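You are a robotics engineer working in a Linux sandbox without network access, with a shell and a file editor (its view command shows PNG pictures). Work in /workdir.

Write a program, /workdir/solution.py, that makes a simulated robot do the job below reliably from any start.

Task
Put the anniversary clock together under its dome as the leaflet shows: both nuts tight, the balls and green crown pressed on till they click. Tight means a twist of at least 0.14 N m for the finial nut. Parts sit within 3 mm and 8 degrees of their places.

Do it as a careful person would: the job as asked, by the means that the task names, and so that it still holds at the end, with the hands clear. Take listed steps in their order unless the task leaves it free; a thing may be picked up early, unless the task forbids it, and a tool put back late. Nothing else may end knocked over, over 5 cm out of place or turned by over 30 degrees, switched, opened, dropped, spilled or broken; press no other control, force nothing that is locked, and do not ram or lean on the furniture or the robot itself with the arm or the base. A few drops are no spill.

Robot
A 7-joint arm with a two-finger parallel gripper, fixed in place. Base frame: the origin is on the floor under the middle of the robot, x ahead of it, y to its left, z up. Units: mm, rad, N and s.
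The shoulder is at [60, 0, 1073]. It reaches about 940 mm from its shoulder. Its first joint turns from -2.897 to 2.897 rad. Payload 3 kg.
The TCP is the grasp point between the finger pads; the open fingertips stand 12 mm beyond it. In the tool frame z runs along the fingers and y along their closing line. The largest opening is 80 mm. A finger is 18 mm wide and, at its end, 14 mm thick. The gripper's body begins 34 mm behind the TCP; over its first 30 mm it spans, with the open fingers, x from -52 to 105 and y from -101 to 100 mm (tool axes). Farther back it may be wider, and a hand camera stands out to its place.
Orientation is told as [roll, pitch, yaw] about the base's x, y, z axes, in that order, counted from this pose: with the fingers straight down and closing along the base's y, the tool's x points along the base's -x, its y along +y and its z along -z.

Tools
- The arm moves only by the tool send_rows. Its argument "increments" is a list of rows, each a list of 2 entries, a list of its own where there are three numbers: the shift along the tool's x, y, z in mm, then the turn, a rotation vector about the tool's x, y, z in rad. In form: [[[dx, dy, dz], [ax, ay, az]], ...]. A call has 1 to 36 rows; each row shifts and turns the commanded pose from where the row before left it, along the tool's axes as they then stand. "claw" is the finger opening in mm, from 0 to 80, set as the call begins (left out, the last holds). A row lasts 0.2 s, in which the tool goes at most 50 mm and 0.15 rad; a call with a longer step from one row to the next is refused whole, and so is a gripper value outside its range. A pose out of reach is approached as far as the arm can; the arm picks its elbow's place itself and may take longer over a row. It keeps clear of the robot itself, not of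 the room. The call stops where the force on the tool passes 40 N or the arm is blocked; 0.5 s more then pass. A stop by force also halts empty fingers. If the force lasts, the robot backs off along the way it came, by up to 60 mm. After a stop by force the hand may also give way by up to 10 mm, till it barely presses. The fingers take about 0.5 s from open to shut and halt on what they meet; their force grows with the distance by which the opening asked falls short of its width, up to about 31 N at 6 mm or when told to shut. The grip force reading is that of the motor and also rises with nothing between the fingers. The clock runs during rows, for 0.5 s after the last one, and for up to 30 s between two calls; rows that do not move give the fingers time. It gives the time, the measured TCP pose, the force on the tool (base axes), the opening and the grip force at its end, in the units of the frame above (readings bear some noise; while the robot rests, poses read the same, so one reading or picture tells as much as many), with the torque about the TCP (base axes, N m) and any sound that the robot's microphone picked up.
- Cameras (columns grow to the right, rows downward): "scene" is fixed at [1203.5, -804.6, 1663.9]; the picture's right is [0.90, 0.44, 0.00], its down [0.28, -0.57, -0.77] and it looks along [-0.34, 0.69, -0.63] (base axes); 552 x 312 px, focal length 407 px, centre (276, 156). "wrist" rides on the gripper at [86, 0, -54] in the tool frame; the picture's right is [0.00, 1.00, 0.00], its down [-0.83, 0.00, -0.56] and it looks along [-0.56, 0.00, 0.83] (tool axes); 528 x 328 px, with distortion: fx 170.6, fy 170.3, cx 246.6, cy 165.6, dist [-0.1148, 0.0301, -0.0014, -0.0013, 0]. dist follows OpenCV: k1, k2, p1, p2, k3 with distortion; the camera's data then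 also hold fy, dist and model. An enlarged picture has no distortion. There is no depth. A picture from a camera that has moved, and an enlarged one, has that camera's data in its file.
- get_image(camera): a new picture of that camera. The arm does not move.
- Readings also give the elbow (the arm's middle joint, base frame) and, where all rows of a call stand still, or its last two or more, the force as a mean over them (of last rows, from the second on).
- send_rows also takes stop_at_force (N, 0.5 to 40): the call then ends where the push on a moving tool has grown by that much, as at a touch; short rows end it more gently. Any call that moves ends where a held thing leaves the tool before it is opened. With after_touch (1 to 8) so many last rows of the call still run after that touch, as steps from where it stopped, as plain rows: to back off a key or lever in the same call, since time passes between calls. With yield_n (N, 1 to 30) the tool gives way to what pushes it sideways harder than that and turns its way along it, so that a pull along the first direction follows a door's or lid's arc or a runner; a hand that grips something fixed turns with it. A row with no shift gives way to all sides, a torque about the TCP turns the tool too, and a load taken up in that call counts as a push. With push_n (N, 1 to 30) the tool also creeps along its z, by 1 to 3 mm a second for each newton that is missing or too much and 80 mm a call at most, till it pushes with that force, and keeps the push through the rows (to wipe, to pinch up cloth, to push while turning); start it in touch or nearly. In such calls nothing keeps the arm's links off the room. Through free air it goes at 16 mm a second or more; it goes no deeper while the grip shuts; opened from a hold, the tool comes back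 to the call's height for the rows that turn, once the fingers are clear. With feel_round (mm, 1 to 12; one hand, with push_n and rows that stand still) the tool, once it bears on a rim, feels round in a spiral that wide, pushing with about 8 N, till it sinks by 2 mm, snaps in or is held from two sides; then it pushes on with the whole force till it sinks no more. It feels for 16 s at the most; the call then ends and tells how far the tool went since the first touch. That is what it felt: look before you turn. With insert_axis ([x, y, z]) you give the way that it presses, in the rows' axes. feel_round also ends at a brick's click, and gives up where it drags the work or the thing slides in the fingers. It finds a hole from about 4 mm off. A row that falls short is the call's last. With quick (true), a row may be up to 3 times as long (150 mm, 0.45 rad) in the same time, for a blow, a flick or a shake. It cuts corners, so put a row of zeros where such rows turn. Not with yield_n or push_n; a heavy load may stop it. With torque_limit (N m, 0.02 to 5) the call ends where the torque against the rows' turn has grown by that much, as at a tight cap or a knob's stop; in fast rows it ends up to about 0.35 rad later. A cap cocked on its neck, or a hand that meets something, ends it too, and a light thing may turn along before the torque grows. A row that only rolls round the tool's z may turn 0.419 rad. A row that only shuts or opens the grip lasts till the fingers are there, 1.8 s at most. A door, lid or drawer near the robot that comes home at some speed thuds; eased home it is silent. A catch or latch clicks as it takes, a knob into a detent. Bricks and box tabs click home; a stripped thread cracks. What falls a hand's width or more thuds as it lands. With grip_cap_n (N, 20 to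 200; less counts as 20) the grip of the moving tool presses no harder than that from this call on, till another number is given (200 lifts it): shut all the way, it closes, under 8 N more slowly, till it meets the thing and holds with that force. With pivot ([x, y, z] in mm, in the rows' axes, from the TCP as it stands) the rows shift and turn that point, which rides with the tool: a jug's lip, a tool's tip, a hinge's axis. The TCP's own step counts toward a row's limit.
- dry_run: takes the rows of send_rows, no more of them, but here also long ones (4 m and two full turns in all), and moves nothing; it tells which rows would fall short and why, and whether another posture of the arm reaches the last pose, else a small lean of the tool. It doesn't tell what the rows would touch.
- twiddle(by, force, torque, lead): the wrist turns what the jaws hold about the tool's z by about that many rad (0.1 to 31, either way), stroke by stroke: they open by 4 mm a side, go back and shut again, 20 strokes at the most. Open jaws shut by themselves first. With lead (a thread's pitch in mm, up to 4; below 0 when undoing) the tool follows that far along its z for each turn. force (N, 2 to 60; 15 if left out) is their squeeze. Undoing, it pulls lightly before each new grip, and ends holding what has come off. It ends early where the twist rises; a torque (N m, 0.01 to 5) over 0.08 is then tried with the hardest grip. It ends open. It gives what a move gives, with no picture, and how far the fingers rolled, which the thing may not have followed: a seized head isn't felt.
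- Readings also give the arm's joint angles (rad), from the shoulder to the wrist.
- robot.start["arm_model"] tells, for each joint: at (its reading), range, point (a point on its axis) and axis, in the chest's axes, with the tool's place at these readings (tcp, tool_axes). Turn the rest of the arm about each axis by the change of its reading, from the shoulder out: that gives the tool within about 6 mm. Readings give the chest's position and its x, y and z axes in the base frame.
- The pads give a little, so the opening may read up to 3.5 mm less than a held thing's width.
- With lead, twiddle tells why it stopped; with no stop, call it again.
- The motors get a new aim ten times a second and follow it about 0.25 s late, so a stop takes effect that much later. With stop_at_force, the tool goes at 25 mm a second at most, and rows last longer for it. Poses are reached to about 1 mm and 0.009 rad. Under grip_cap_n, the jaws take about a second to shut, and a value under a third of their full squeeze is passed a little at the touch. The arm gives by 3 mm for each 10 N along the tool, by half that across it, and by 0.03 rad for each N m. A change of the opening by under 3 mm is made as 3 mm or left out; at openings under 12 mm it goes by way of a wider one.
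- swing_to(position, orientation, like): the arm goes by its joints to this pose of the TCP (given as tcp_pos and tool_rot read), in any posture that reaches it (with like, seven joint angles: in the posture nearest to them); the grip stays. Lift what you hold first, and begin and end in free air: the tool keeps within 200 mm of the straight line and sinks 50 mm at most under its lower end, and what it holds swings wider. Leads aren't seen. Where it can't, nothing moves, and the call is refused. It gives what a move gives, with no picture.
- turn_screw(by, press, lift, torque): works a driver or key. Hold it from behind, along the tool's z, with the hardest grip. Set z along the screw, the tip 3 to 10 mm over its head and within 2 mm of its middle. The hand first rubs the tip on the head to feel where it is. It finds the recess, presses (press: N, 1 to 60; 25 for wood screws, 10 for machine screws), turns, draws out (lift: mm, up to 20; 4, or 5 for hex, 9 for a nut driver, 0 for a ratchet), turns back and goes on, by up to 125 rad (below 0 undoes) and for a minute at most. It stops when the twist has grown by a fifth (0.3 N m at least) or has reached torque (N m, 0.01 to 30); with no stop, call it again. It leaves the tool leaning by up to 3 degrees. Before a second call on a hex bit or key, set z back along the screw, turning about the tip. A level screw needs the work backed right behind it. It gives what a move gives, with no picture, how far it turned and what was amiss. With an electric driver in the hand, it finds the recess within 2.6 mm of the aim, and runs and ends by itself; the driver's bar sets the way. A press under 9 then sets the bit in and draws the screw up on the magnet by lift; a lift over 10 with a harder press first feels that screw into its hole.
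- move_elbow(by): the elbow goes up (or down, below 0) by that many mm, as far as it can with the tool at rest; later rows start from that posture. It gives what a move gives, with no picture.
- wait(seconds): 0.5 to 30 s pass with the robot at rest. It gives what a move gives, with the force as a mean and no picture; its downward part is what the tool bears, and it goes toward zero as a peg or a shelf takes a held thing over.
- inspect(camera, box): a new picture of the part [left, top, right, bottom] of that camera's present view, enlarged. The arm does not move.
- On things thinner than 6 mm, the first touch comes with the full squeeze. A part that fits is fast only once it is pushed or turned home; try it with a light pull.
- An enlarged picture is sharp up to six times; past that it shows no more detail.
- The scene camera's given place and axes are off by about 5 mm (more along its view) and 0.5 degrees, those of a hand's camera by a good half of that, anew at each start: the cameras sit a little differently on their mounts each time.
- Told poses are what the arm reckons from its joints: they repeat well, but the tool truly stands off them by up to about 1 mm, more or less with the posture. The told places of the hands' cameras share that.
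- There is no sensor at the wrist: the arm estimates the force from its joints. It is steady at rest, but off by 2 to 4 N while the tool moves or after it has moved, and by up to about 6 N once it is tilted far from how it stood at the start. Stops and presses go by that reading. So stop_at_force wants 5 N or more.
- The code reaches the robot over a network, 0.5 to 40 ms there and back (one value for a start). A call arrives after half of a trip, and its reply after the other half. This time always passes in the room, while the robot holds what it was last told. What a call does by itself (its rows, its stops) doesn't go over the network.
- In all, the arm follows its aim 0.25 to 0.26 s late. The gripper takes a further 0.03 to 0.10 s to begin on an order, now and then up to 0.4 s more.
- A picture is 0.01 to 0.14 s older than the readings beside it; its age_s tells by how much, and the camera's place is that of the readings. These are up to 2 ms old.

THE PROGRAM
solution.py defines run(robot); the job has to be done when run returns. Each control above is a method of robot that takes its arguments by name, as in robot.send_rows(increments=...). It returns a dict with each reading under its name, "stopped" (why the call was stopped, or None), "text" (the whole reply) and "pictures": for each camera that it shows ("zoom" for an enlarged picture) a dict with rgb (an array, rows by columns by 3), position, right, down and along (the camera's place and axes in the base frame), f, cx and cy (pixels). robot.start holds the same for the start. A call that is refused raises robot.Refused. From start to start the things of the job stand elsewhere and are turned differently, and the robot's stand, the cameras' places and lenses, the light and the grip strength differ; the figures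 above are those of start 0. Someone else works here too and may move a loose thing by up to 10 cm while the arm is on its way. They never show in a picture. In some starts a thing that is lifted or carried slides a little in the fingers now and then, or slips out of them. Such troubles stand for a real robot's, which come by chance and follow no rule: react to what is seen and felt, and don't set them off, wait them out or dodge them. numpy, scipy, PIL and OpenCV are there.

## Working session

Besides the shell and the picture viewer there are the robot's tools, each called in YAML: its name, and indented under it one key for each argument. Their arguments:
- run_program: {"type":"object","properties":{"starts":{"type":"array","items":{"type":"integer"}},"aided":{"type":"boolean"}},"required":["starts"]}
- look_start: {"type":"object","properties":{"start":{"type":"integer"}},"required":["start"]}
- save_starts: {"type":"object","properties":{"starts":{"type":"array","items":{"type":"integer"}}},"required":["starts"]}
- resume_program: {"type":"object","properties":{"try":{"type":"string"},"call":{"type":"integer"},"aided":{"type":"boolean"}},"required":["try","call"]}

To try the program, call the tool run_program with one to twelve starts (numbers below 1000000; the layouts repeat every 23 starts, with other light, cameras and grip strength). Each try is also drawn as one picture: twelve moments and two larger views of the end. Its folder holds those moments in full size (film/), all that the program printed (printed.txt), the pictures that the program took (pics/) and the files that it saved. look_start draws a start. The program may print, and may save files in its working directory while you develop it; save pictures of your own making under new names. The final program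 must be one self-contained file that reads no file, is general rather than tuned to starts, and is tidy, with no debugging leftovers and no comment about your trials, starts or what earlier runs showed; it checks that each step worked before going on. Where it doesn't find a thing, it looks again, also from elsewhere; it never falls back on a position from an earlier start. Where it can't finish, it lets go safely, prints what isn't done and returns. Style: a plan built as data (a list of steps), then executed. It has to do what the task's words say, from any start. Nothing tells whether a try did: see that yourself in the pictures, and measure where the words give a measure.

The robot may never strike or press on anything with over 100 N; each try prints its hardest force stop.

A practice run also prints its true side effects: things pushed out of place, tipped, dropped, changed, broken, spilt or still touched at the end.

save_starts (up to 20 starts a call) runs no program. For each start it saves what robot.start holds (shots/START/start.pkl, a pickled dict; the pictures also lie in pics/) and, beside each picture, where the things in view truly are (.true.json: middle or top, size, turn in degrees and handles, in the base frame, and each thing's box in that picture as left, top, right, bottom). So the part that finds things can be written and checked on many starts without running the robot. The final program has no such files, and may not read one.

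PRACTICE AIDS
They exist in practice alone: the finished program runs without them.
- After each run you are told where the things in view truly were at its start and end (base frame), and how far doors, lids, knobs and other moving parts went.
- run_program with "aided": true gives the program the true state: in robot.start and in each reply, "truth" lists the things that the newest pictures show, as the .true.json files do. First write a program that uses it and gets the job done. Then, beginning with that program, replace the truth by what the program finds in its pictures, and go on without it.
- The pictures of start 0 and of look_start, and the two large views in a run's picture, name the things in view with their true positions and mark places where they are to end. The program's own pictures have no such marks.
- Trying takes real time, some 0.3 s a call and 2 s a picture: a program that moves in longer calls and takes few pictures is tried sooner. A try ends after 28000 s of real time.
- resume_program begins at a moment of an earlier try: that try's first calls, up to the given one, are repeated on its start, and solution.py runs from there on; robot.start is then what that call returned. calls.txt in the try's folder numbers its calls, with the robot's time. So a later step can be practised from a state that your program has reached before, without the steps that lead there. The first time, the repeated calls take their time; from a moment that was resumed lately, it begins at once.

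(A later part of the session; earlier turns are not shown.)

```bash
cd /workdir; awk '/===== press ball 3/,/^790 /' runs/057_start145/trace.txt | grep -v "inspect\|swing_to {} -> [^h]*\[\]$\|get_image" | cut -c1-235 | head -170
```

```text
   # ===== press ball 3 onto the pendulum
   # STATE 201
   # update pendulum 2 True [0.57, 0.52] [490.78, 623.49, 774.68] ERR [-0.2, -0.5, -0.4] tilt 0/0 yaw 40/-140.0
206 send_rows {'increments': 2, 'claw': 29.0} -> 296.4 [481.9, 629.4, 927.2] [0.0, -0.002, -0.6] F[-0.3, -1.6, 0.1] w28.9 T0.0 []
   # update pendulum 1 True [0.51] [490.85, 623.88, 774.73] ERR [-0.1, -0.1, -0.4] tilt 0/0 yaw 40/-140.0
209 send_rows {'increments': 3} -> 299.3 [491.0, 624.1, 853.9] [-0.002, 0.0, -0.071] F[-0.3, -1.0, 1.1] w28.9 T0.03 []
210 send_rows {'increments': 10, 'stop_at_force': 8.0} -> 301.8 [491.1, 623.9, 829.0] [-0.002, 0.0, -0.071] F[0.1, -1.6, 0.6] w28.9 T0.04 []
211 send_rows {'increments': 2, 'claw': 0.0} -> 302.9 [491.1, 623.8, 829.0] [-0.004, 0.0, -0.071] F[-0.1, -2.2, 0.9] w14.3 T0.04 []
212 send_rows {'increments': 32} -> 309.9 [491.1, 623.7, 829.1] [-0.002, -0.002, 1.535] F[1.2, -1.1, 0.1] w14.3 T0.14 []
213 send_rows {'increments': 2, 'claw': 29.0} -> 310.8 [491.1, 623.7, 829.2] [-0.002, -0.002, 1.535] F[1.5, -1.2, 0.1] w29.2 T0.14 []
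214 send_rows {'increments': 6} -> 312.6 [490.8, 623.5, 898.3] [-0.002, -0.002, 1.535] F[0.7, -1.5, 1.2] w29.2 T-0.1 []
   # update pendulum 2 True [0.54, 0.61] [490.97, 623.66, 774.78] ERR [0.0, -0.3, -0.3] tilt 0/0 yaw 132/-48.0
   # move ball 3.5s ('cost', 1.25, 'slide', 0, 'open', 33, 33, 'take z', [-0.2, -0.05, -0.98], 'put z', [-0.14, 0.15, -0.98], 'in tool', [-1.8, 0.0, 15.1])
   # move ball 1.0s None
   # update ball 2 True [0.64, 0.56] [241.48, 735.79, 741.09] ERR [0.5, -0.2, 1.1] tilt 0/155 yaw 0/143.0
   # update board 2 True [0.74, 0.69] [170.4, 697.29, 739.35] 
   # update ball 2 True [0.74, 0.73] [208.07, 762.98, 741.05] ERR [1.1, -0.0, 1.0] tilt 0/0 yaw 0/-119.0
   # move ball 2.7s ('cost', 0.63, 'slide', 0, 'open', 33, 33, 'take z', [-0.17, -0.04, -0.98], 'put z', [-0.12, 0.13, -0.98], 'in tool', [1.4, -0.0, 15.7])
228 send_rows {'increments': 2, 'claw': 33.0} -> 336.3 [241.9, 742.3, 838.0] [0.004, -0.002, 1.326] F[-1.3, -1.5, -0.1] w33.3 T0.02 []
   # update ball 1 True [0.76] [241.84, 735.8, 741.14] ERR [0.8, -0.2, 1.1] tilt 0/155 yaw 0/143.0
   # update board 1 True [0.77] [170.3, 696.95, 739.59] 
   # update ball 1 True [0.83] [209.91, 763.13, 741.08] ERR [2.9, 0.1, 1.1] tilt 0/0 yaw 0/-119.0
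233 send_rows {'increments': 3} -> 341.5 [246.7, 737.3, 781.7] [-0.002, -0.178, -2.88] F[0.5, -2.1, 1.7] w33.3 T-0.05 []
234 send_rows {'increments': 9, 'stop_at_force': 8.0} -> 343.8 [243.8, 736.0, 756.6] [-0.002, -0.18, -2.88] F[-1.3, -1.9, 1.7] w33.3 T0.18 []
235 send_rows {'increments': 2, 'claw': 0.0} -> 344.9 [243.9, 736.0, 756.7] [-0.002, -0.18, -2.88] F[-1.3, -1.9, 1.7] w17.7 T0.19 []
   # way_up ball 0.0s edge -174.64 shift [0.0, 0.0, 50.0]
236 send_rows {'increments': 5} -> 346.5 [243.5, 736.5, 806.2] [-0.002, -0.178, -2.88] F[-1.6, -1.4, -0.1] w17.7 T0.07 []
   # held ball [0.7] in tool [0.38, 0.12, 16.03] [-0.18, -0.0, -0.98] ERR [0.3, -0.0, 1.3] tilt 0/155 yaw 0/143.0
   # move ball 0.1s ('cost', 0.24, 'slide', 0, 'open', 19.0, 33, 'take z', [-0.17, -0.04, -0.98], 'put z', [-0.12, 0.13, -0.98], 'in tool', [0.4, 0.1, 16.0])
   # held ball [0.66] in tool [0.64, 0.11, 15.75] [-0.18, -0.0, -0.98] ERR [0.6, -0.0, 0.8] tilt 0/155 yaw -63/80.0
   # update pendulum 1 True [0.65] [490.95, 624.46, 774.42] ERR [-0.1, 0.4, -0.7] tilt 0/0 yaw 132/-48.0
243 send_rows {'increments': 4, 'stop_at_force': 8.0} -> 352.6 [509.7, 603.2, 808.8] [-0.005, -0.181, 2.307] F[-0.1, -0.9, 0.4] w17.7 T-0.02 []
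244 send_rows {'increments': 1, 'stop_at_force': 8.0} -> 353.3 [509.6, 603.3, 808.5] [-0.005, -0.18, 2.307] F[-0.1, -0.9, 0.6] w17.7 T-0.02 []
245 send_rows {'increments': 12, 'stop_at_force': 6.0} -> 355.8 [510.6, 604.3, 805.1] [-0.005, -0.18, 2.307] F[0.4, -1.3, 2.5] w17.7 T-0.04 ["stopped in row 10: the force on the tool changed by as much as was asked; the commanded pose 
   # lower -> 10.21 ERR [1.1, -0.1, 1.5] tilt 0/155 yaw -63/80.0
   # insert -> False ball [0.75, 0.8, 10.21]
246 send_rows {'increments': 5} -> 357.3 [508.8, 602.9, 839.3] [-0.005, -0.182, 2.297] F[2.1, -0.9, -0.6] w17.7 T-0.06 []
   # held ball [0.71] in tool [0.48, 0.14, 15.97] [-0.18, -0.0, -0.98] ERR [0.3, -0.2, 1.1] tilt 0/155 yaw -63/79.0
   # update pendulum 1 True [0.64] [490.62, 624.36, 774.08] ERR [-0.4, 0.3, -1.0] tilt 0/0 yaw 133/-46.0
249 send_rows {'increments': 4, 'stop_at_force': 8.0} -> 359.4 [509.7, 603.5, 807.3] [-0.007, -0.182, 2.325] F[1.3, -2.6, 0.9] w17.7 T0.05 []
250 send_rows {'increments': 1, 'stop_at_force': 8.0} -> 360.2 [509.6, 603.4, 808.7] [-0.007, -0.182, 2.325] F[1.6, -2.8, 0.7] w17.7 T-0.01 []
251 send_rows {'increments': 12, 'stop_at_force': 6.0} -> 362.8 [509.9, 603.6, 805.0] [-0.007, -0.182, 2.325] F[0.3, -2.1, 1.1] w17.7 T0.1 ["stopped in row 10: the force on the tool changed by as much as was asked; the commanded pose n
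   # lower -> 10.24 ERR [0.2, 0.3, 1.2] tilt 0/155 yaw -62/81.0
   # insert -> False ball [-0.3, -0.18, 10.24]
252 send_rows {'increments': 5} -> 364.3 [510.3, 604.0, 838.8] [0.0, -0.178, 2.323] F[1.0, -0.6, 0.7] w17.7 T-0.06 []
   # move ball 0.1s ('cost', 0.19, 'slide', 0, 'open', 19.0, 33, 'take z', [-0.12, 0.13, -0.98], 'put z', [-0.13, -0.13, -0.98], 'in tool', [0.5, 0.1, 16.0])
256 send_rows {'increments': 4, 'stop_at_force': 8.0} -> 371.0 [411.6, 476.7, 765.2] [-0.005, -0.182, -2.36] F[-1.3, -1.1, 0.1] w17.7 T0.18 []
257 send_rows {'increments': 1, 'stop_at_force': 8.0} -> 371.8 [411.6, 476.6, 765.3] [-0.005, -0.182, -2.36] F[-1.2, -1.0, 0.4] w17.7 T0.19 []
258 send_rows {'increments': 12, 'stop_at_force': 6.0} -> 374.7 [411.6, 476.6, 756.9] [-0.005, -0.182, -2.36] F[-1.6, -1.4, 1.2] w17.7 T0.23 []
259 send_rows {'increments': 1, 'stop_at_force': 8.0} -> 375.4 [411.6, 476.6, 756.9] [-0.005, -0.182, -2.36] F[-2.2, -2.4, 4.1] w17.7 T0.22 []
260 send_rows {'increments': 1} -> 376.2 [411.3, 476.7, 757.4] [-0.005, -0.182, -2.36] F[-1.3, -1.1, 1.0] w17.7 T0.16 []
   # lower -> -0.05 ERR [0.7, -0.1, 0.6] tilt 0/155 yaw 30/172.0
261 send_rows {'increments': 2, 'claw': 33.0} -> 377.3 [411.3, 476.7, 757.5] [-0.005, -0.182, -2.36] F[-1.4, -1.3, 1.3] w32.6 T0.16 []
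262 send_rows {'increments': 6} -> 379.0 [419.7, 485.3, 826.0] [-0.005, -0.182, -2.36] F[-1.4, -2.1, -0.3] w32.6 T0.04 []
   # update ball 2 True [0.66, 0.68] [409.72, 474.7, 741.24] ERR [-0.3, -0.3, 1.2] tilt 0/155 yaw 30/172.0
   # hole [-0.26, -0.34, 0.91] ERR [-0.3, -0.3, 1.2] tilt 0/155 yaw 30/172.0
   # move ball 0.5s ('cost', 1.1, 'slide', 0.0, 'open', 33, 33, 'take z', [-0.33, -0.43, -0.84], 'put z', [-0.54, -0.0, -0.84], 'in tool', [-4.5, 0.0, 15.0])
307 send_rows {'increments': 2, 'claw': 33.0} -> 446.9 [491.8, 287.1, 824.2] [0.002, -0.202, 1.981] F[1.9, -1.7, 0.5] w32.6 T-0.02 []
   # update ball 1 True [0.67] [409.07, 473.99, 741.28] ERR [-0.9, -1.0, 1.3] tilt 0/155 yaw -128/172.0
313 send_rows {'increments': 3} -> 454.3 [420.2, 488.4, 777.7] [0.0, 0.578, 0.911] F[-3.1, -1.1, 0.1] w32.6 T0.08 []
314 send_rows {'increments': 10, 'stop_at_force': 8.0} -> 456.9 [412.0, 477.5, 755.9] [0.0, 0.578, 0.911] F[-2.5, -1.9, 1.7] w32.6 T0.04 []
315 send_rows {'increments': 2, 'claw': 0.0} -> 458.0 [412.0, 477.5, 755.9] [0.0, 0.578, 0.911] F[-2.5, -1.8, 2.1] w17.7 T0.04 []
   # way_up ball 0.0s edge -107.76 shift [0.0, 0.0, 50.0]
316 send_rows {'increments': 5} -> 459.5 [411.5, 477.2, 805.8] [0.0, 0.578, 0.911] F[-2.4, -2.0, 1.1] w17.7 T-0.11 []
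320 send_rows {'increments': 4, 'stop_at_force': 8.0} -> 468.5 [563.6, 250.1, 765.1] [0.0, -0.574, 3.14] F[-1.8, -1.7, 1.0] w17.7 T0.07 []
321 send_rows {'increments': 1, 'stop_at_force': 8.0} -> 469.2 [564.6, 250.4, 763.4] [0.002, -0.574, 3.14] F[-0.9, -0.9, 0.9] w17.7 T0.11 []
322 send_rows {'increments': 12, 'stop_at_force': 6.0} -> 472.1 [564.1, 250.1, 755.7] [0.0, -0.574, 3.142] F[-1.7, -2.2, 5.1] w17.7 T0.01 []
323 send_rows {'increments': 1, 'stop_at_force': 8.0} -> 472.9 [564.1, 250.1, 755.6] [0.0, -0.574, 3.142] F[-2.9, -2.7, 8.4] w17.7 T0.02 []
324 send_rows {'increments': 1} -> 473.6 [564.1, 250.1, 755.7] [0.0, -0.574, 3.14] F[-0.9, -1.7, 2.9] w17.7 T0.0 []
   # lower -> -0.62 ERR [1.8, 0.1, 0.2] tilt 66/89 yaw 0/-91.0
325 send_rows {'increments': 2, 'claw': 33.0} -> 474.7 [564.1, 250.1, 755.7] [0.0, -0.574, 3.14] F[-0.8, -1.7, 2.7] w32.6 T-0.01 []
326 send_rows {'increments': 6} -> 476.5 [602.6, 250.0, 814.6] [0.002, -0.574, 3.14] F[-2.1, -0.8, 1.5] w32.6 T-0.14 []
   # update ball 2 True [0.56, 0.69] [560.74, 249.88, 739.85] ERR [1.7, -0.1, -0.2] tilt 0/87 yaw 0/-92.0
   # hole [1.0, 0.01, -0.03] ERR [1.7, -0.1, -0.2] tilt 0/87 yaw 0/-92.0
   # move ball 0.8s ('cost', 1.42, 'slide', 0.0, 'open', 33, 33, 'take z', [0.59, 0.0, -0.81], 'put z', [-0.35, 0.35, -0.87], 'in tool', [-4.9, 0.0, 14.7])
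375 send_rows {'increments': 2, 'claw': 33.0} -> 551.0 [625.4, 119.5, 777.0] [0.0, -0.351, 2.032] F[1.4, -2.2, 1.4] w32.6 T0.06 []
   # update ball 1 True [0.39] [561.28, 250.47, 741.19] ERR [2.3, 0.5, 1.2] tilt 0/87 yaw 0/-92.0
381 send_rows {'increments': 3} -> 558.8 [541.6, 250.2, 776.1] [-0.005, 0.626, -3.14] F[1.1, -2.1, 1.0] w32.6 T0.25 []
382 send_rows {'increments': 9, 'stop_at_force': 8.0} -> 561.2 [557.1, 250.6, 756.2] [-0.005, 0.626, -3.142] F[0.7, -2.0, 1.4] w32.6 T0.05 []
383 send_rows {'increments': 2, 'claw': 0.0} -> 562.3 [557.2, 250.6, 756.3] [-0.005, 0.626, -3.142] F[0.8, -1.9, 1.7] w17.7 T0.04 []
   # way_up ball 0.0s edge -57.33 shift [0.0, 0.0, 50.0]
384 send_rows {'increments': 5} -> 563.8 [556.8, 250.7, 806.4] [-0.005, 0.626, -3.142] F[1.4, -1.5, -0.1] w17.7 T-0.05 []
386 swing_to {} -> 566.5 [553.9, 275.7, 861.1] [-0.009, 0.551, 3.042] F[-0.1, -1.6, 0.3] w0.0 T0.4 ['heard: thud', 'stopped: the held thing left the tool; the commanded pose is now the measured one']
   # PRINT trouble (press ball 3 onto the pendulum): the arm was stopped on its way (the held thing left the tool; the commanded pose is now the measured one)
   # STATE 386
387 send_rows {'increments': 2, 'claw': 80.0} -> 567.9 [554.5, 274.2, 861.0] [-0.009, 0.552, 3.039] F[0.8, -0.6, 0.4] w79.9 T0.31 []
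   # update pendulum 2 True [0.54, 0.62] [491.06, 623.77, 774.5] ERR [0.1, -0.2, -0.6] tilt 0/0 yaw 135/-45.0
   # move ball 2.4s ('cost', 1.11, 'slide', 0, 'open', 33, 33, 'take z', [0.15, 0.09, -0.98], 'put z', [0.12, -0.12, -0.98], 'in tool', [-1.4, 0.0, 15.7])
   # move ball 1.8s ('cost', 0.5, 'slide', 0, 'open', 33, 33, 'take z', [-0.09, -0.15, -0.98], 'put z', [0.12, -0.12, -0.98], 'in tool', [-1.4, -0.0, 15.7])
   # update ball 2 True [0.57, 0.7] [665.59, 261.8, 741.1] ERR [1.6, -0.2, 1.1] tilt 0/123 yaw 0/28.0
   # update dome 1 True [0.82] [723.7, 421.9, 738.94] ERR [-0.3, -4.1, -0.9] tilt 0/0 yaw 0/-130.0
   # update platform 2 True [0.86, 0.86] [608.92, 190.71, 739.61] ERR [-0.1, 0.7, -0.4] tilt 0/0 yaw 60/-120.0
   # move ball 2.1s ('cost', 0.5, 'slide', 0, 'open', 33, 33, 'take z', [-0.09, -0.15, -0.98], 'put z', [0.12, -0.12, -0.98], 'in tool', [-1.4, -0.0, 15.7])
423 send_rows {'increments': 2, 'claw': 33.0} -> 604.3 [656.3, 254.9, 837.9] [-0.002, 0.0, -2.738] F[0.7, -0.5, 0.2] w32.6 T0.14 []
   # update ball 1 True [0.48] [664.68, 261.27, 741.16] ERR [0.7, -0.7, 1.2] tilt 0/123 yaw 0/28.0
   # update platform 1 True [0.91] [608.67, 190.05, 739.73] ERR [-0.3, 0.1, -0.3] tilt 0/0 yaw 60/-120.0
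429 send_rows {'increments': 3} -> 612.3 [667.7, 266.2, 781.8] [0.004, 0.178, 1.047] F[-0.7, -0.5, 0.1] w32.6 T-0.16 []
430 send_rows {'increments': 9, 'stop_at_force': 8.0} -> 614.6 [665.5, 262.5, 756.9] [0.004, 0.176, 1.047] F[-0.7, -0.8, 1.0] w32.6 T0.02 []
431 send_rows {'increments': 2, 'claw': 0.0} -> 615.8 [665.5, 262.5, 756.7] [0.004, 0.176, 1.047] F[-0.8, -1.1, 1.0] w18.4 T0.01 []
   # way_up ball 0.0s edge -138.09 shift [0.0, 0.0, 50.0]
432 send_rows {'increments': 5} -> 617.3 [664.9, 262.8, 805.8] [0.004, 0.178, 1.047] F[-1.0, -0.1, 0.6] w18.4 T-0.04 []
   # held ball [0.74] in tool [-1.85, 0.02, 16.12] [0.18, 0.0, -0.98] ERR [1.4, -1.1, 1.0] tilt 0/122 yaw 0/28.0
   # move ball 0.2s ('cost', 0.3, 'slide', 0, 'open', 19.0, 33, 'take z', [-0.09, -0.15, -0.98], 'put z', [0.12, -0.13, -0.98], 'in tool', [-1.8, 0.0, 16.1])
   # held ball [0.82] in tool [-1.77, 0.04, 16.08] [0.18, 0.0, -0.98] ERR [1.5, 0.6, 0.6] tilt 0/119 yaw 75/106.0
   # update pendulum 1 True [0.6] [491.55, 623.6, 774.47] ERR [0.6, -0.4, -0.6] tilt 0/0 yaw 134/-45.0
440 send_rows {'increments': 4, 'stop_at_force': 8.0} -> 627.1 [472.2, 642.6, 809.3] [0.007, 0.173, 2.351] F[0.3, -0.6, 0.7] w18.4 T0.17 []
441 send_rows {'increments': 1, 'stop_at_force': 8.0} -> 627.9 [472.4, 643.9, 809.1] [0.009, 0.173, 2.351] F[0.6, -1.1, 0.5] w18.4 T0.19 []
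442 send_rows {'increments': 12, 'stop_at_force': 6.0} -> 630.9 [473.6, 643.6, 805.0] [0.009, 0.173, 2.351] F[-0.1, -1.1, 1.8] w18.4 T0.09 ["stopped in row 12: the force on the tool changed by as much as was asked; the commanded pose n
   # lower -> 9.46 ERR [1.2, -0.2, 0.9] tilt 0/119 yaw 75/106.0
   # insert -> False ball [0.91, 0.62, 9.46]
443 send_rows {'increments': 5} -> 632.4 [472.0, 642.6, 840.1] [0.002, 0.171, 2.342] F[-1.6, -0.6, -0.7] w18.4 T-0.21 []
   # held ball [0.82] in tool [-1.8, 0.06, 16.09] [0.18, 0.0, -0.98] ERR [1.5, 0.9, 0.7] tilt 0/119 yaw 74/105.0
   # update pendulum 1 True [0.6] [492.0, 622.97, 774.64] ERR [1.0, -0.0, -0.5] tilt 0/0 yaw 133/-46.0
446 send_rows {'increments': 4, 'stop_at_force': 8.0} -> 634.5 [472.9, 643.0, 808.2] [0.0, 0.18, 2.323] F[-0.1, -1.3, 0.7] w18.4 T0.02 []
447 send_rows {'increments': 1, 'stop_at_force': 8.0} -> 635.2 [473.8, 642.3, 809.8] [0.0, 0.18, 2.323] F[0.1, -0.5, 0.3] w18.4 T-0.04 []
448 send_rows {'increments': 12, 'stop_at_force': 6.0} -> 638.1 [473.9, 642.7, 805.0] [-0.005, 0.18, 2.323] F[0.8, -0.5, 5.3] w18.4 T0.09 []
449 send_rows {'increments': 4, 'stop_at_force': 8.0} -> 639.7 [474.1, 643.1, 804.6] [-0.007, 0.179, 2.323] F[-0.6, -0.9, 1.9] w18.4 T0.11 ["stopped in row 4: the force on the tool changed by as much as was asked; the commanded pose no
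   # lower -> 8.9 ERR [0.8, 0.3, 0.4] tilt 1/116 yaw 73/107.0
   # insert -> False ball [0.46, 0.27, 8.9]
450 send_rows {'increments': 5} -> 641.2 [473.1, 642.2, 839.6] [0.012, 0.176, 2.318] F[-0.2, -0.9, 0.2] w18.4 T-0.1 []
   # move ball 0.0s ('cost', 0.19, 'slide', 0, 'open', 19.0, 33, 'take z', [0.11, -0.14, -0.98], 'put z', [-0.09, -0.15, -0.98], 'in tool', [-1.8, 0.1, 16.1])
454 send_rows {'increments': 4, 'stop_at_force': 8.0} -> 647.3 [410.1, 476.1, 765.2] [0.005, 0.174, 1.051] F[-0.5, -0.6, -0.5] w18.4 T0.14 []
455 send_rows {'increments': 1, 'stop_at_force': 8.0} -> 648.0 [410.2, 476.2, 765.5] [0.005, 0.174, 1.051] F[-0.7, -0.4, -0.3] w18.4 T0.15 []
456 send_rows {'increments': 12, 'stop_at_force': 6.0} -> 650.9 [409.9, 475.6, 757.4] [0.005, 0.174, 1.051] F[-1.3, 0.2, 0.7] w18.4 T0.1 []
457 send_rows {'increments': 1, 'stop_at_force': 8.0} -> 651.7 [410.0, 475.4, 756.4] [0.005, 0.174, 1.051] F[-1.3, -0.1, 0.7] w18.4 T0.1 []
   # lower -> -0.91 ERR [1.4, -0.4, 0.2] tilt 0/116 yaw 0/34.0
458 send_rows {'increments': 2, 'claw': 33.0} -> 652.8 [410.8, 475.1, 756.4] [0.005, 0.174, 1.051] F[-1.2, 0.3, 0.5] w33.3 T0.07 []
459 send_rows {'increments': 6} -> 654.7 [416.9, 486.5, 825.3] [0.005, 0.174, 1.051] F[-2.2, -2.0, 0.4] w33.3 T-0.02 []
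   # update ball 2 True [0.59, 0.67] [408.69, 475.68, 741.15] ERR [0.7, 0.7, 1.1] tilt 0/123 yaw 0/28.0
   # hole [0.78, -0.34, 0.53] ERR [0.7, 0.7, 1.1] tilt 0/123 yaw 0/28.0
   # move ball 0.4s ('cost', 1.03, 'slide', 0.0, 'open', 33, 33, 'take z', [0.58, -0.25, -0.78], 'put z', [-0.45, -0.0, -0.89], 'in tool', [-5.2, 0.0, 14.5])
503 send_rows {'increments': 2, 'claw': 33.0} -> 717.8 [494.7, 279.7, 792.3] [0.0, -0.353, 1.985] F[2.5, -1.7, 1.4] w33.3 T0.11 []
   # update ball 1 True [0.43] [409.64, 475.39, 741.28] ERR [1.6, 0.4, 1.3] tilt 0/123 yaw -23/28.0
509 send_rows {'increments': 3} -> 725.3 [390.8, 483.0, 775.2] [-0.002, 0.679, 2.733] F[-1.2, -1.4, 0.8] w33.3 T0.2 []
510 send_rows {'increments': 10, 'stop_at_force': 8.0} -> 727.9 [405.3, 477.7, 756.5] [-0.002, 0.677, 2.733] F[-0.4, -1.4, 0.0] w33.3 T0.25 []
511 send_rows {'increments': 2, 'claw': 0.0} -> 729.0 [405.3, 477.7, 756.1] [-0.002, 0.677, 2.733] F[-0.2, -1.6, 0.0] w17.7 T0.25 []
   # way_up ball 0.0s edge -109.15 shift [0.0, 0.0, 50.0]
512 send_rows {'increments': 5} -> 730.5 [405.0, 477.4, 806.3] [-0.002, 0.677, 2.733] F[-0.3, -1.1, -0.7] w17.7 T0.04 []
517 send_rows {'increments': 4, 'stop_at_force': 8.0} -> 739.3 [563.6, 250.3, 764.1] [-0.002, -0.476, -3.14] F[0.2, -0.7, 2.1] w17.7 T-0.01 []
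518 send_rows {'increments': 1, 'stop_at_force': 8.0} -> 740.1 [564.6, 249.7, 765.7] [-0.004, -0.476, -3.14] F[0.2, -0.3, 2.3] w17.7 T-0.11 []
519 send_rows {'increments': 12, 'stop_at_force': 6.0} -> 743.0 [564.1, 250.4, 757.0] [-0.002, -0.476, -3.14] F[-1.3, -0.9, 4.7] w17.7 T-0.04 []
520 send_rows {'increments': 1, 'stop_at_force': 8.0} -> 743.7 [564.1, 250.4, 756.9] [-0.002, -0.478, -3.14] F[-2.1, -1.3, 8.0] w17.7 T-0.03 []
521 send_rows {'increments': 1} -> 744.5 [564.1, 250.4, 757.0] [-0.002, -0.476, -3.14] F[-0.4, -0.6, 2.5] w17.7 T-0.03 []
   # lower -> 0.3 ERR [0.8, 0.4, 0.2] tilt 66/57 yaw 0/129.0
522 send_rows {'increments': 2, 'claw': 33.0} -> 745.6 [564.1, 250.4, 756.9] [-0.002, -0.476, -3.14] F[-0.3, -0.5, 2.2] w32.6 T-0.03 []
523 send_rows {'increments': 6} -> 747.3 [595.5, 249.7, 819.5] [-0.002, -0.476, -3.14] F[0.2, -0.9, 0.6] w32.6 T-0.19 []
   # update ball 2 True [0.64, 0.7] [561.28, 251.67, 739.89] ERR [1.3, -0.3, -1.1] tilt 0/53 yaw 0/138.0
   # hole None ERR [1.3, -0.3, -1.1] tilt 0/53 yaw 0/138.0
   # PRINT trouble (press ball 3 onto the pendulum): the ball did not go on
   # STATE 569
   # update pendulum 2 True [0.64, 0.54] [491.41, 622.97, 774.83] ERR [0.4, -0.0, -0.3] tilt 0/0 yaw 133/-47.0
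   # move ball 2.3s ('cost', 1.12, 'slide', 0, 'open', 33, 33, 'take z', [0.15, 0.09, -0.98], 'put z', [0.12, -0.13, -0.98], 'in tool', [-1.4, 0.0, 15.7])
   # move ball 0.8s ('cost', 0.55, 'slide', 0, 'open', 33, 33, 'take z', [-0.17, -0.04, -0.98], 'put z', [-0.12, 0.13, -0.98], 'in tool', [1.4, -0.0, 15.7])
   # update ball 2 True [0.58, 0.7] [561.17, 251.54, 740.06] ERR [1.2, -0.5, -0.9] tilt 0/53 yaw 0/138.0
   # move ball 1.3s ('cost', 0.54, 'slide', 0, 'open', 33, 33, 'take z', [-0.17, -0.04, -0.98], 'put z', [-0.12, 0.13, -0.98], 'in tool', [1.4, -0.0, 15.7])
587 send_rows {'increments': 2, 'claw': 33.0} -> 851.1 [552.3, 252.2, 836.6] [-0.002, -0.002, 3.084] F[0.9, -0.3, -0.4] w32.6 T0.15 []
   # update ball 1 True [0.68] [561.55, 251.68, 740.07] ERR [1.5, -0.3, -0.9] tilt 0/53 yaw 0/138.0
590 send_rows {'increments': 3} -> 853.5 [566.7, 253.0, 780.8] [0.002, -0.173, -2.881] F[-1.0, -1.5, 0.5] w32.6 T0.11 []
591 send_rows {'increments': 9, 'stop_at_force': 8.0} -> 855.9 [562.5, 252.6, 754.9] [0.002, -0.173, -2.881] F[0.0, -1.1, -0.1] w32.6 T0.01 []
592 send_rows {'increments': 2, 'claw': 0.0} -> 857.0 [562.5, 252.6, 754.9] [0.002, -0.173, -2.881] F[0.0, -1.1, -0.3] w18.4 T0.0 []
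   # way_up ball 0.0s edge -58.38 shift [0.0, 0.0, 50.0]
593 send_rows {'increments': 5} -> 858.5 [562.9, 251.4, 804.9] [0.002, -0.175, -2.881] F[-0.4, -1.3, -0.3] w18.4 T-0.08 []
   # held ball [0.83] in tool [1.88, 0.04, 14.0] [-0.17, 0.0, -0.99] ERR [2.8, 0.7, -0.0] tilt 0/53 yaw 0/139.0
   # move ball 0.2s ('cost', 0.35, 'slide', 0, 'open', 19.0, 33, 'take z', [-0.17, -0.05, -0.98], 'put z', [-0.12, 0.12, -0.99], 'in tool', [1.9, 0.0, 14.0])
   # held ball [0.74] in tool [1.79, 0.07, 14.06] [-0.17, 0.0, -0.99] ERR [2.0, -1.3, -0.3] tilt 0/53 yaw -62/77.0
   # update pendulum 1 True [0.63] [491.55, 623.68, 774.42] ERR [0.6, 0.7, -0.7] tilt 0/0 yaw 133/-47.0
600 send_rows {'increments': 4, 'stop_at_force': 8.0} -> 867.0 [509.8, 603.8, 807.1] [-0.002, -0.171, 2.314] F[1.0, -0.7, 0.5] w18.4 T0.01 []
601 send_rows {'increments': 1, 'stop_at_force': 8.0} -> 867.8 [510.0, 604.6, 807.2] [0.0, -0.171, 2.314] F[1.2, -0.7, 0.5] w18.4 T-0.04 []
602 send_rows {'increments': 12, 'stop_at_force': 6.0} -> 870.5 [509.3, 605.1, 803.5] [-0.002, -0.171, 2.314] F[1.2, -2.2, 2.2] w18.4 T0.02 ["stopped in row 11: the force on the tool changed by as much as was asked; the commanded pose 
   # lower -> 10.04 ERR [0.8, -1.5, 0.3] tilt 0/53 yaw -62/77.0
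```

```bash
cd /workdir; ls; wc -l src/*.py; ls runs | tail -15
```

```text
__pycache__
dev
mont.py
pics
runs
shots
show_truth.py
solution.py
src
start0
tr.py
   309 src/a_geometry.py
    88 src/b_parts.py
   255 src/c_vision.py
   168 src/d_arm.py
    87 src/e_camera.py
   245 src/f_room.py
   314 src/g_planner.py
   216 src/h_chart.py
   270 src/i_eyes.py
   513 src/j_worker.py
    62 src/y_plan.py
  2527 total
055_start132
055_start134
055_start135
056_start136
056_start137
056_start138
056_start139
056_start140
056_start141
057_start142
057_start143
057_start144
057_start145
057_start146
057_start147
```

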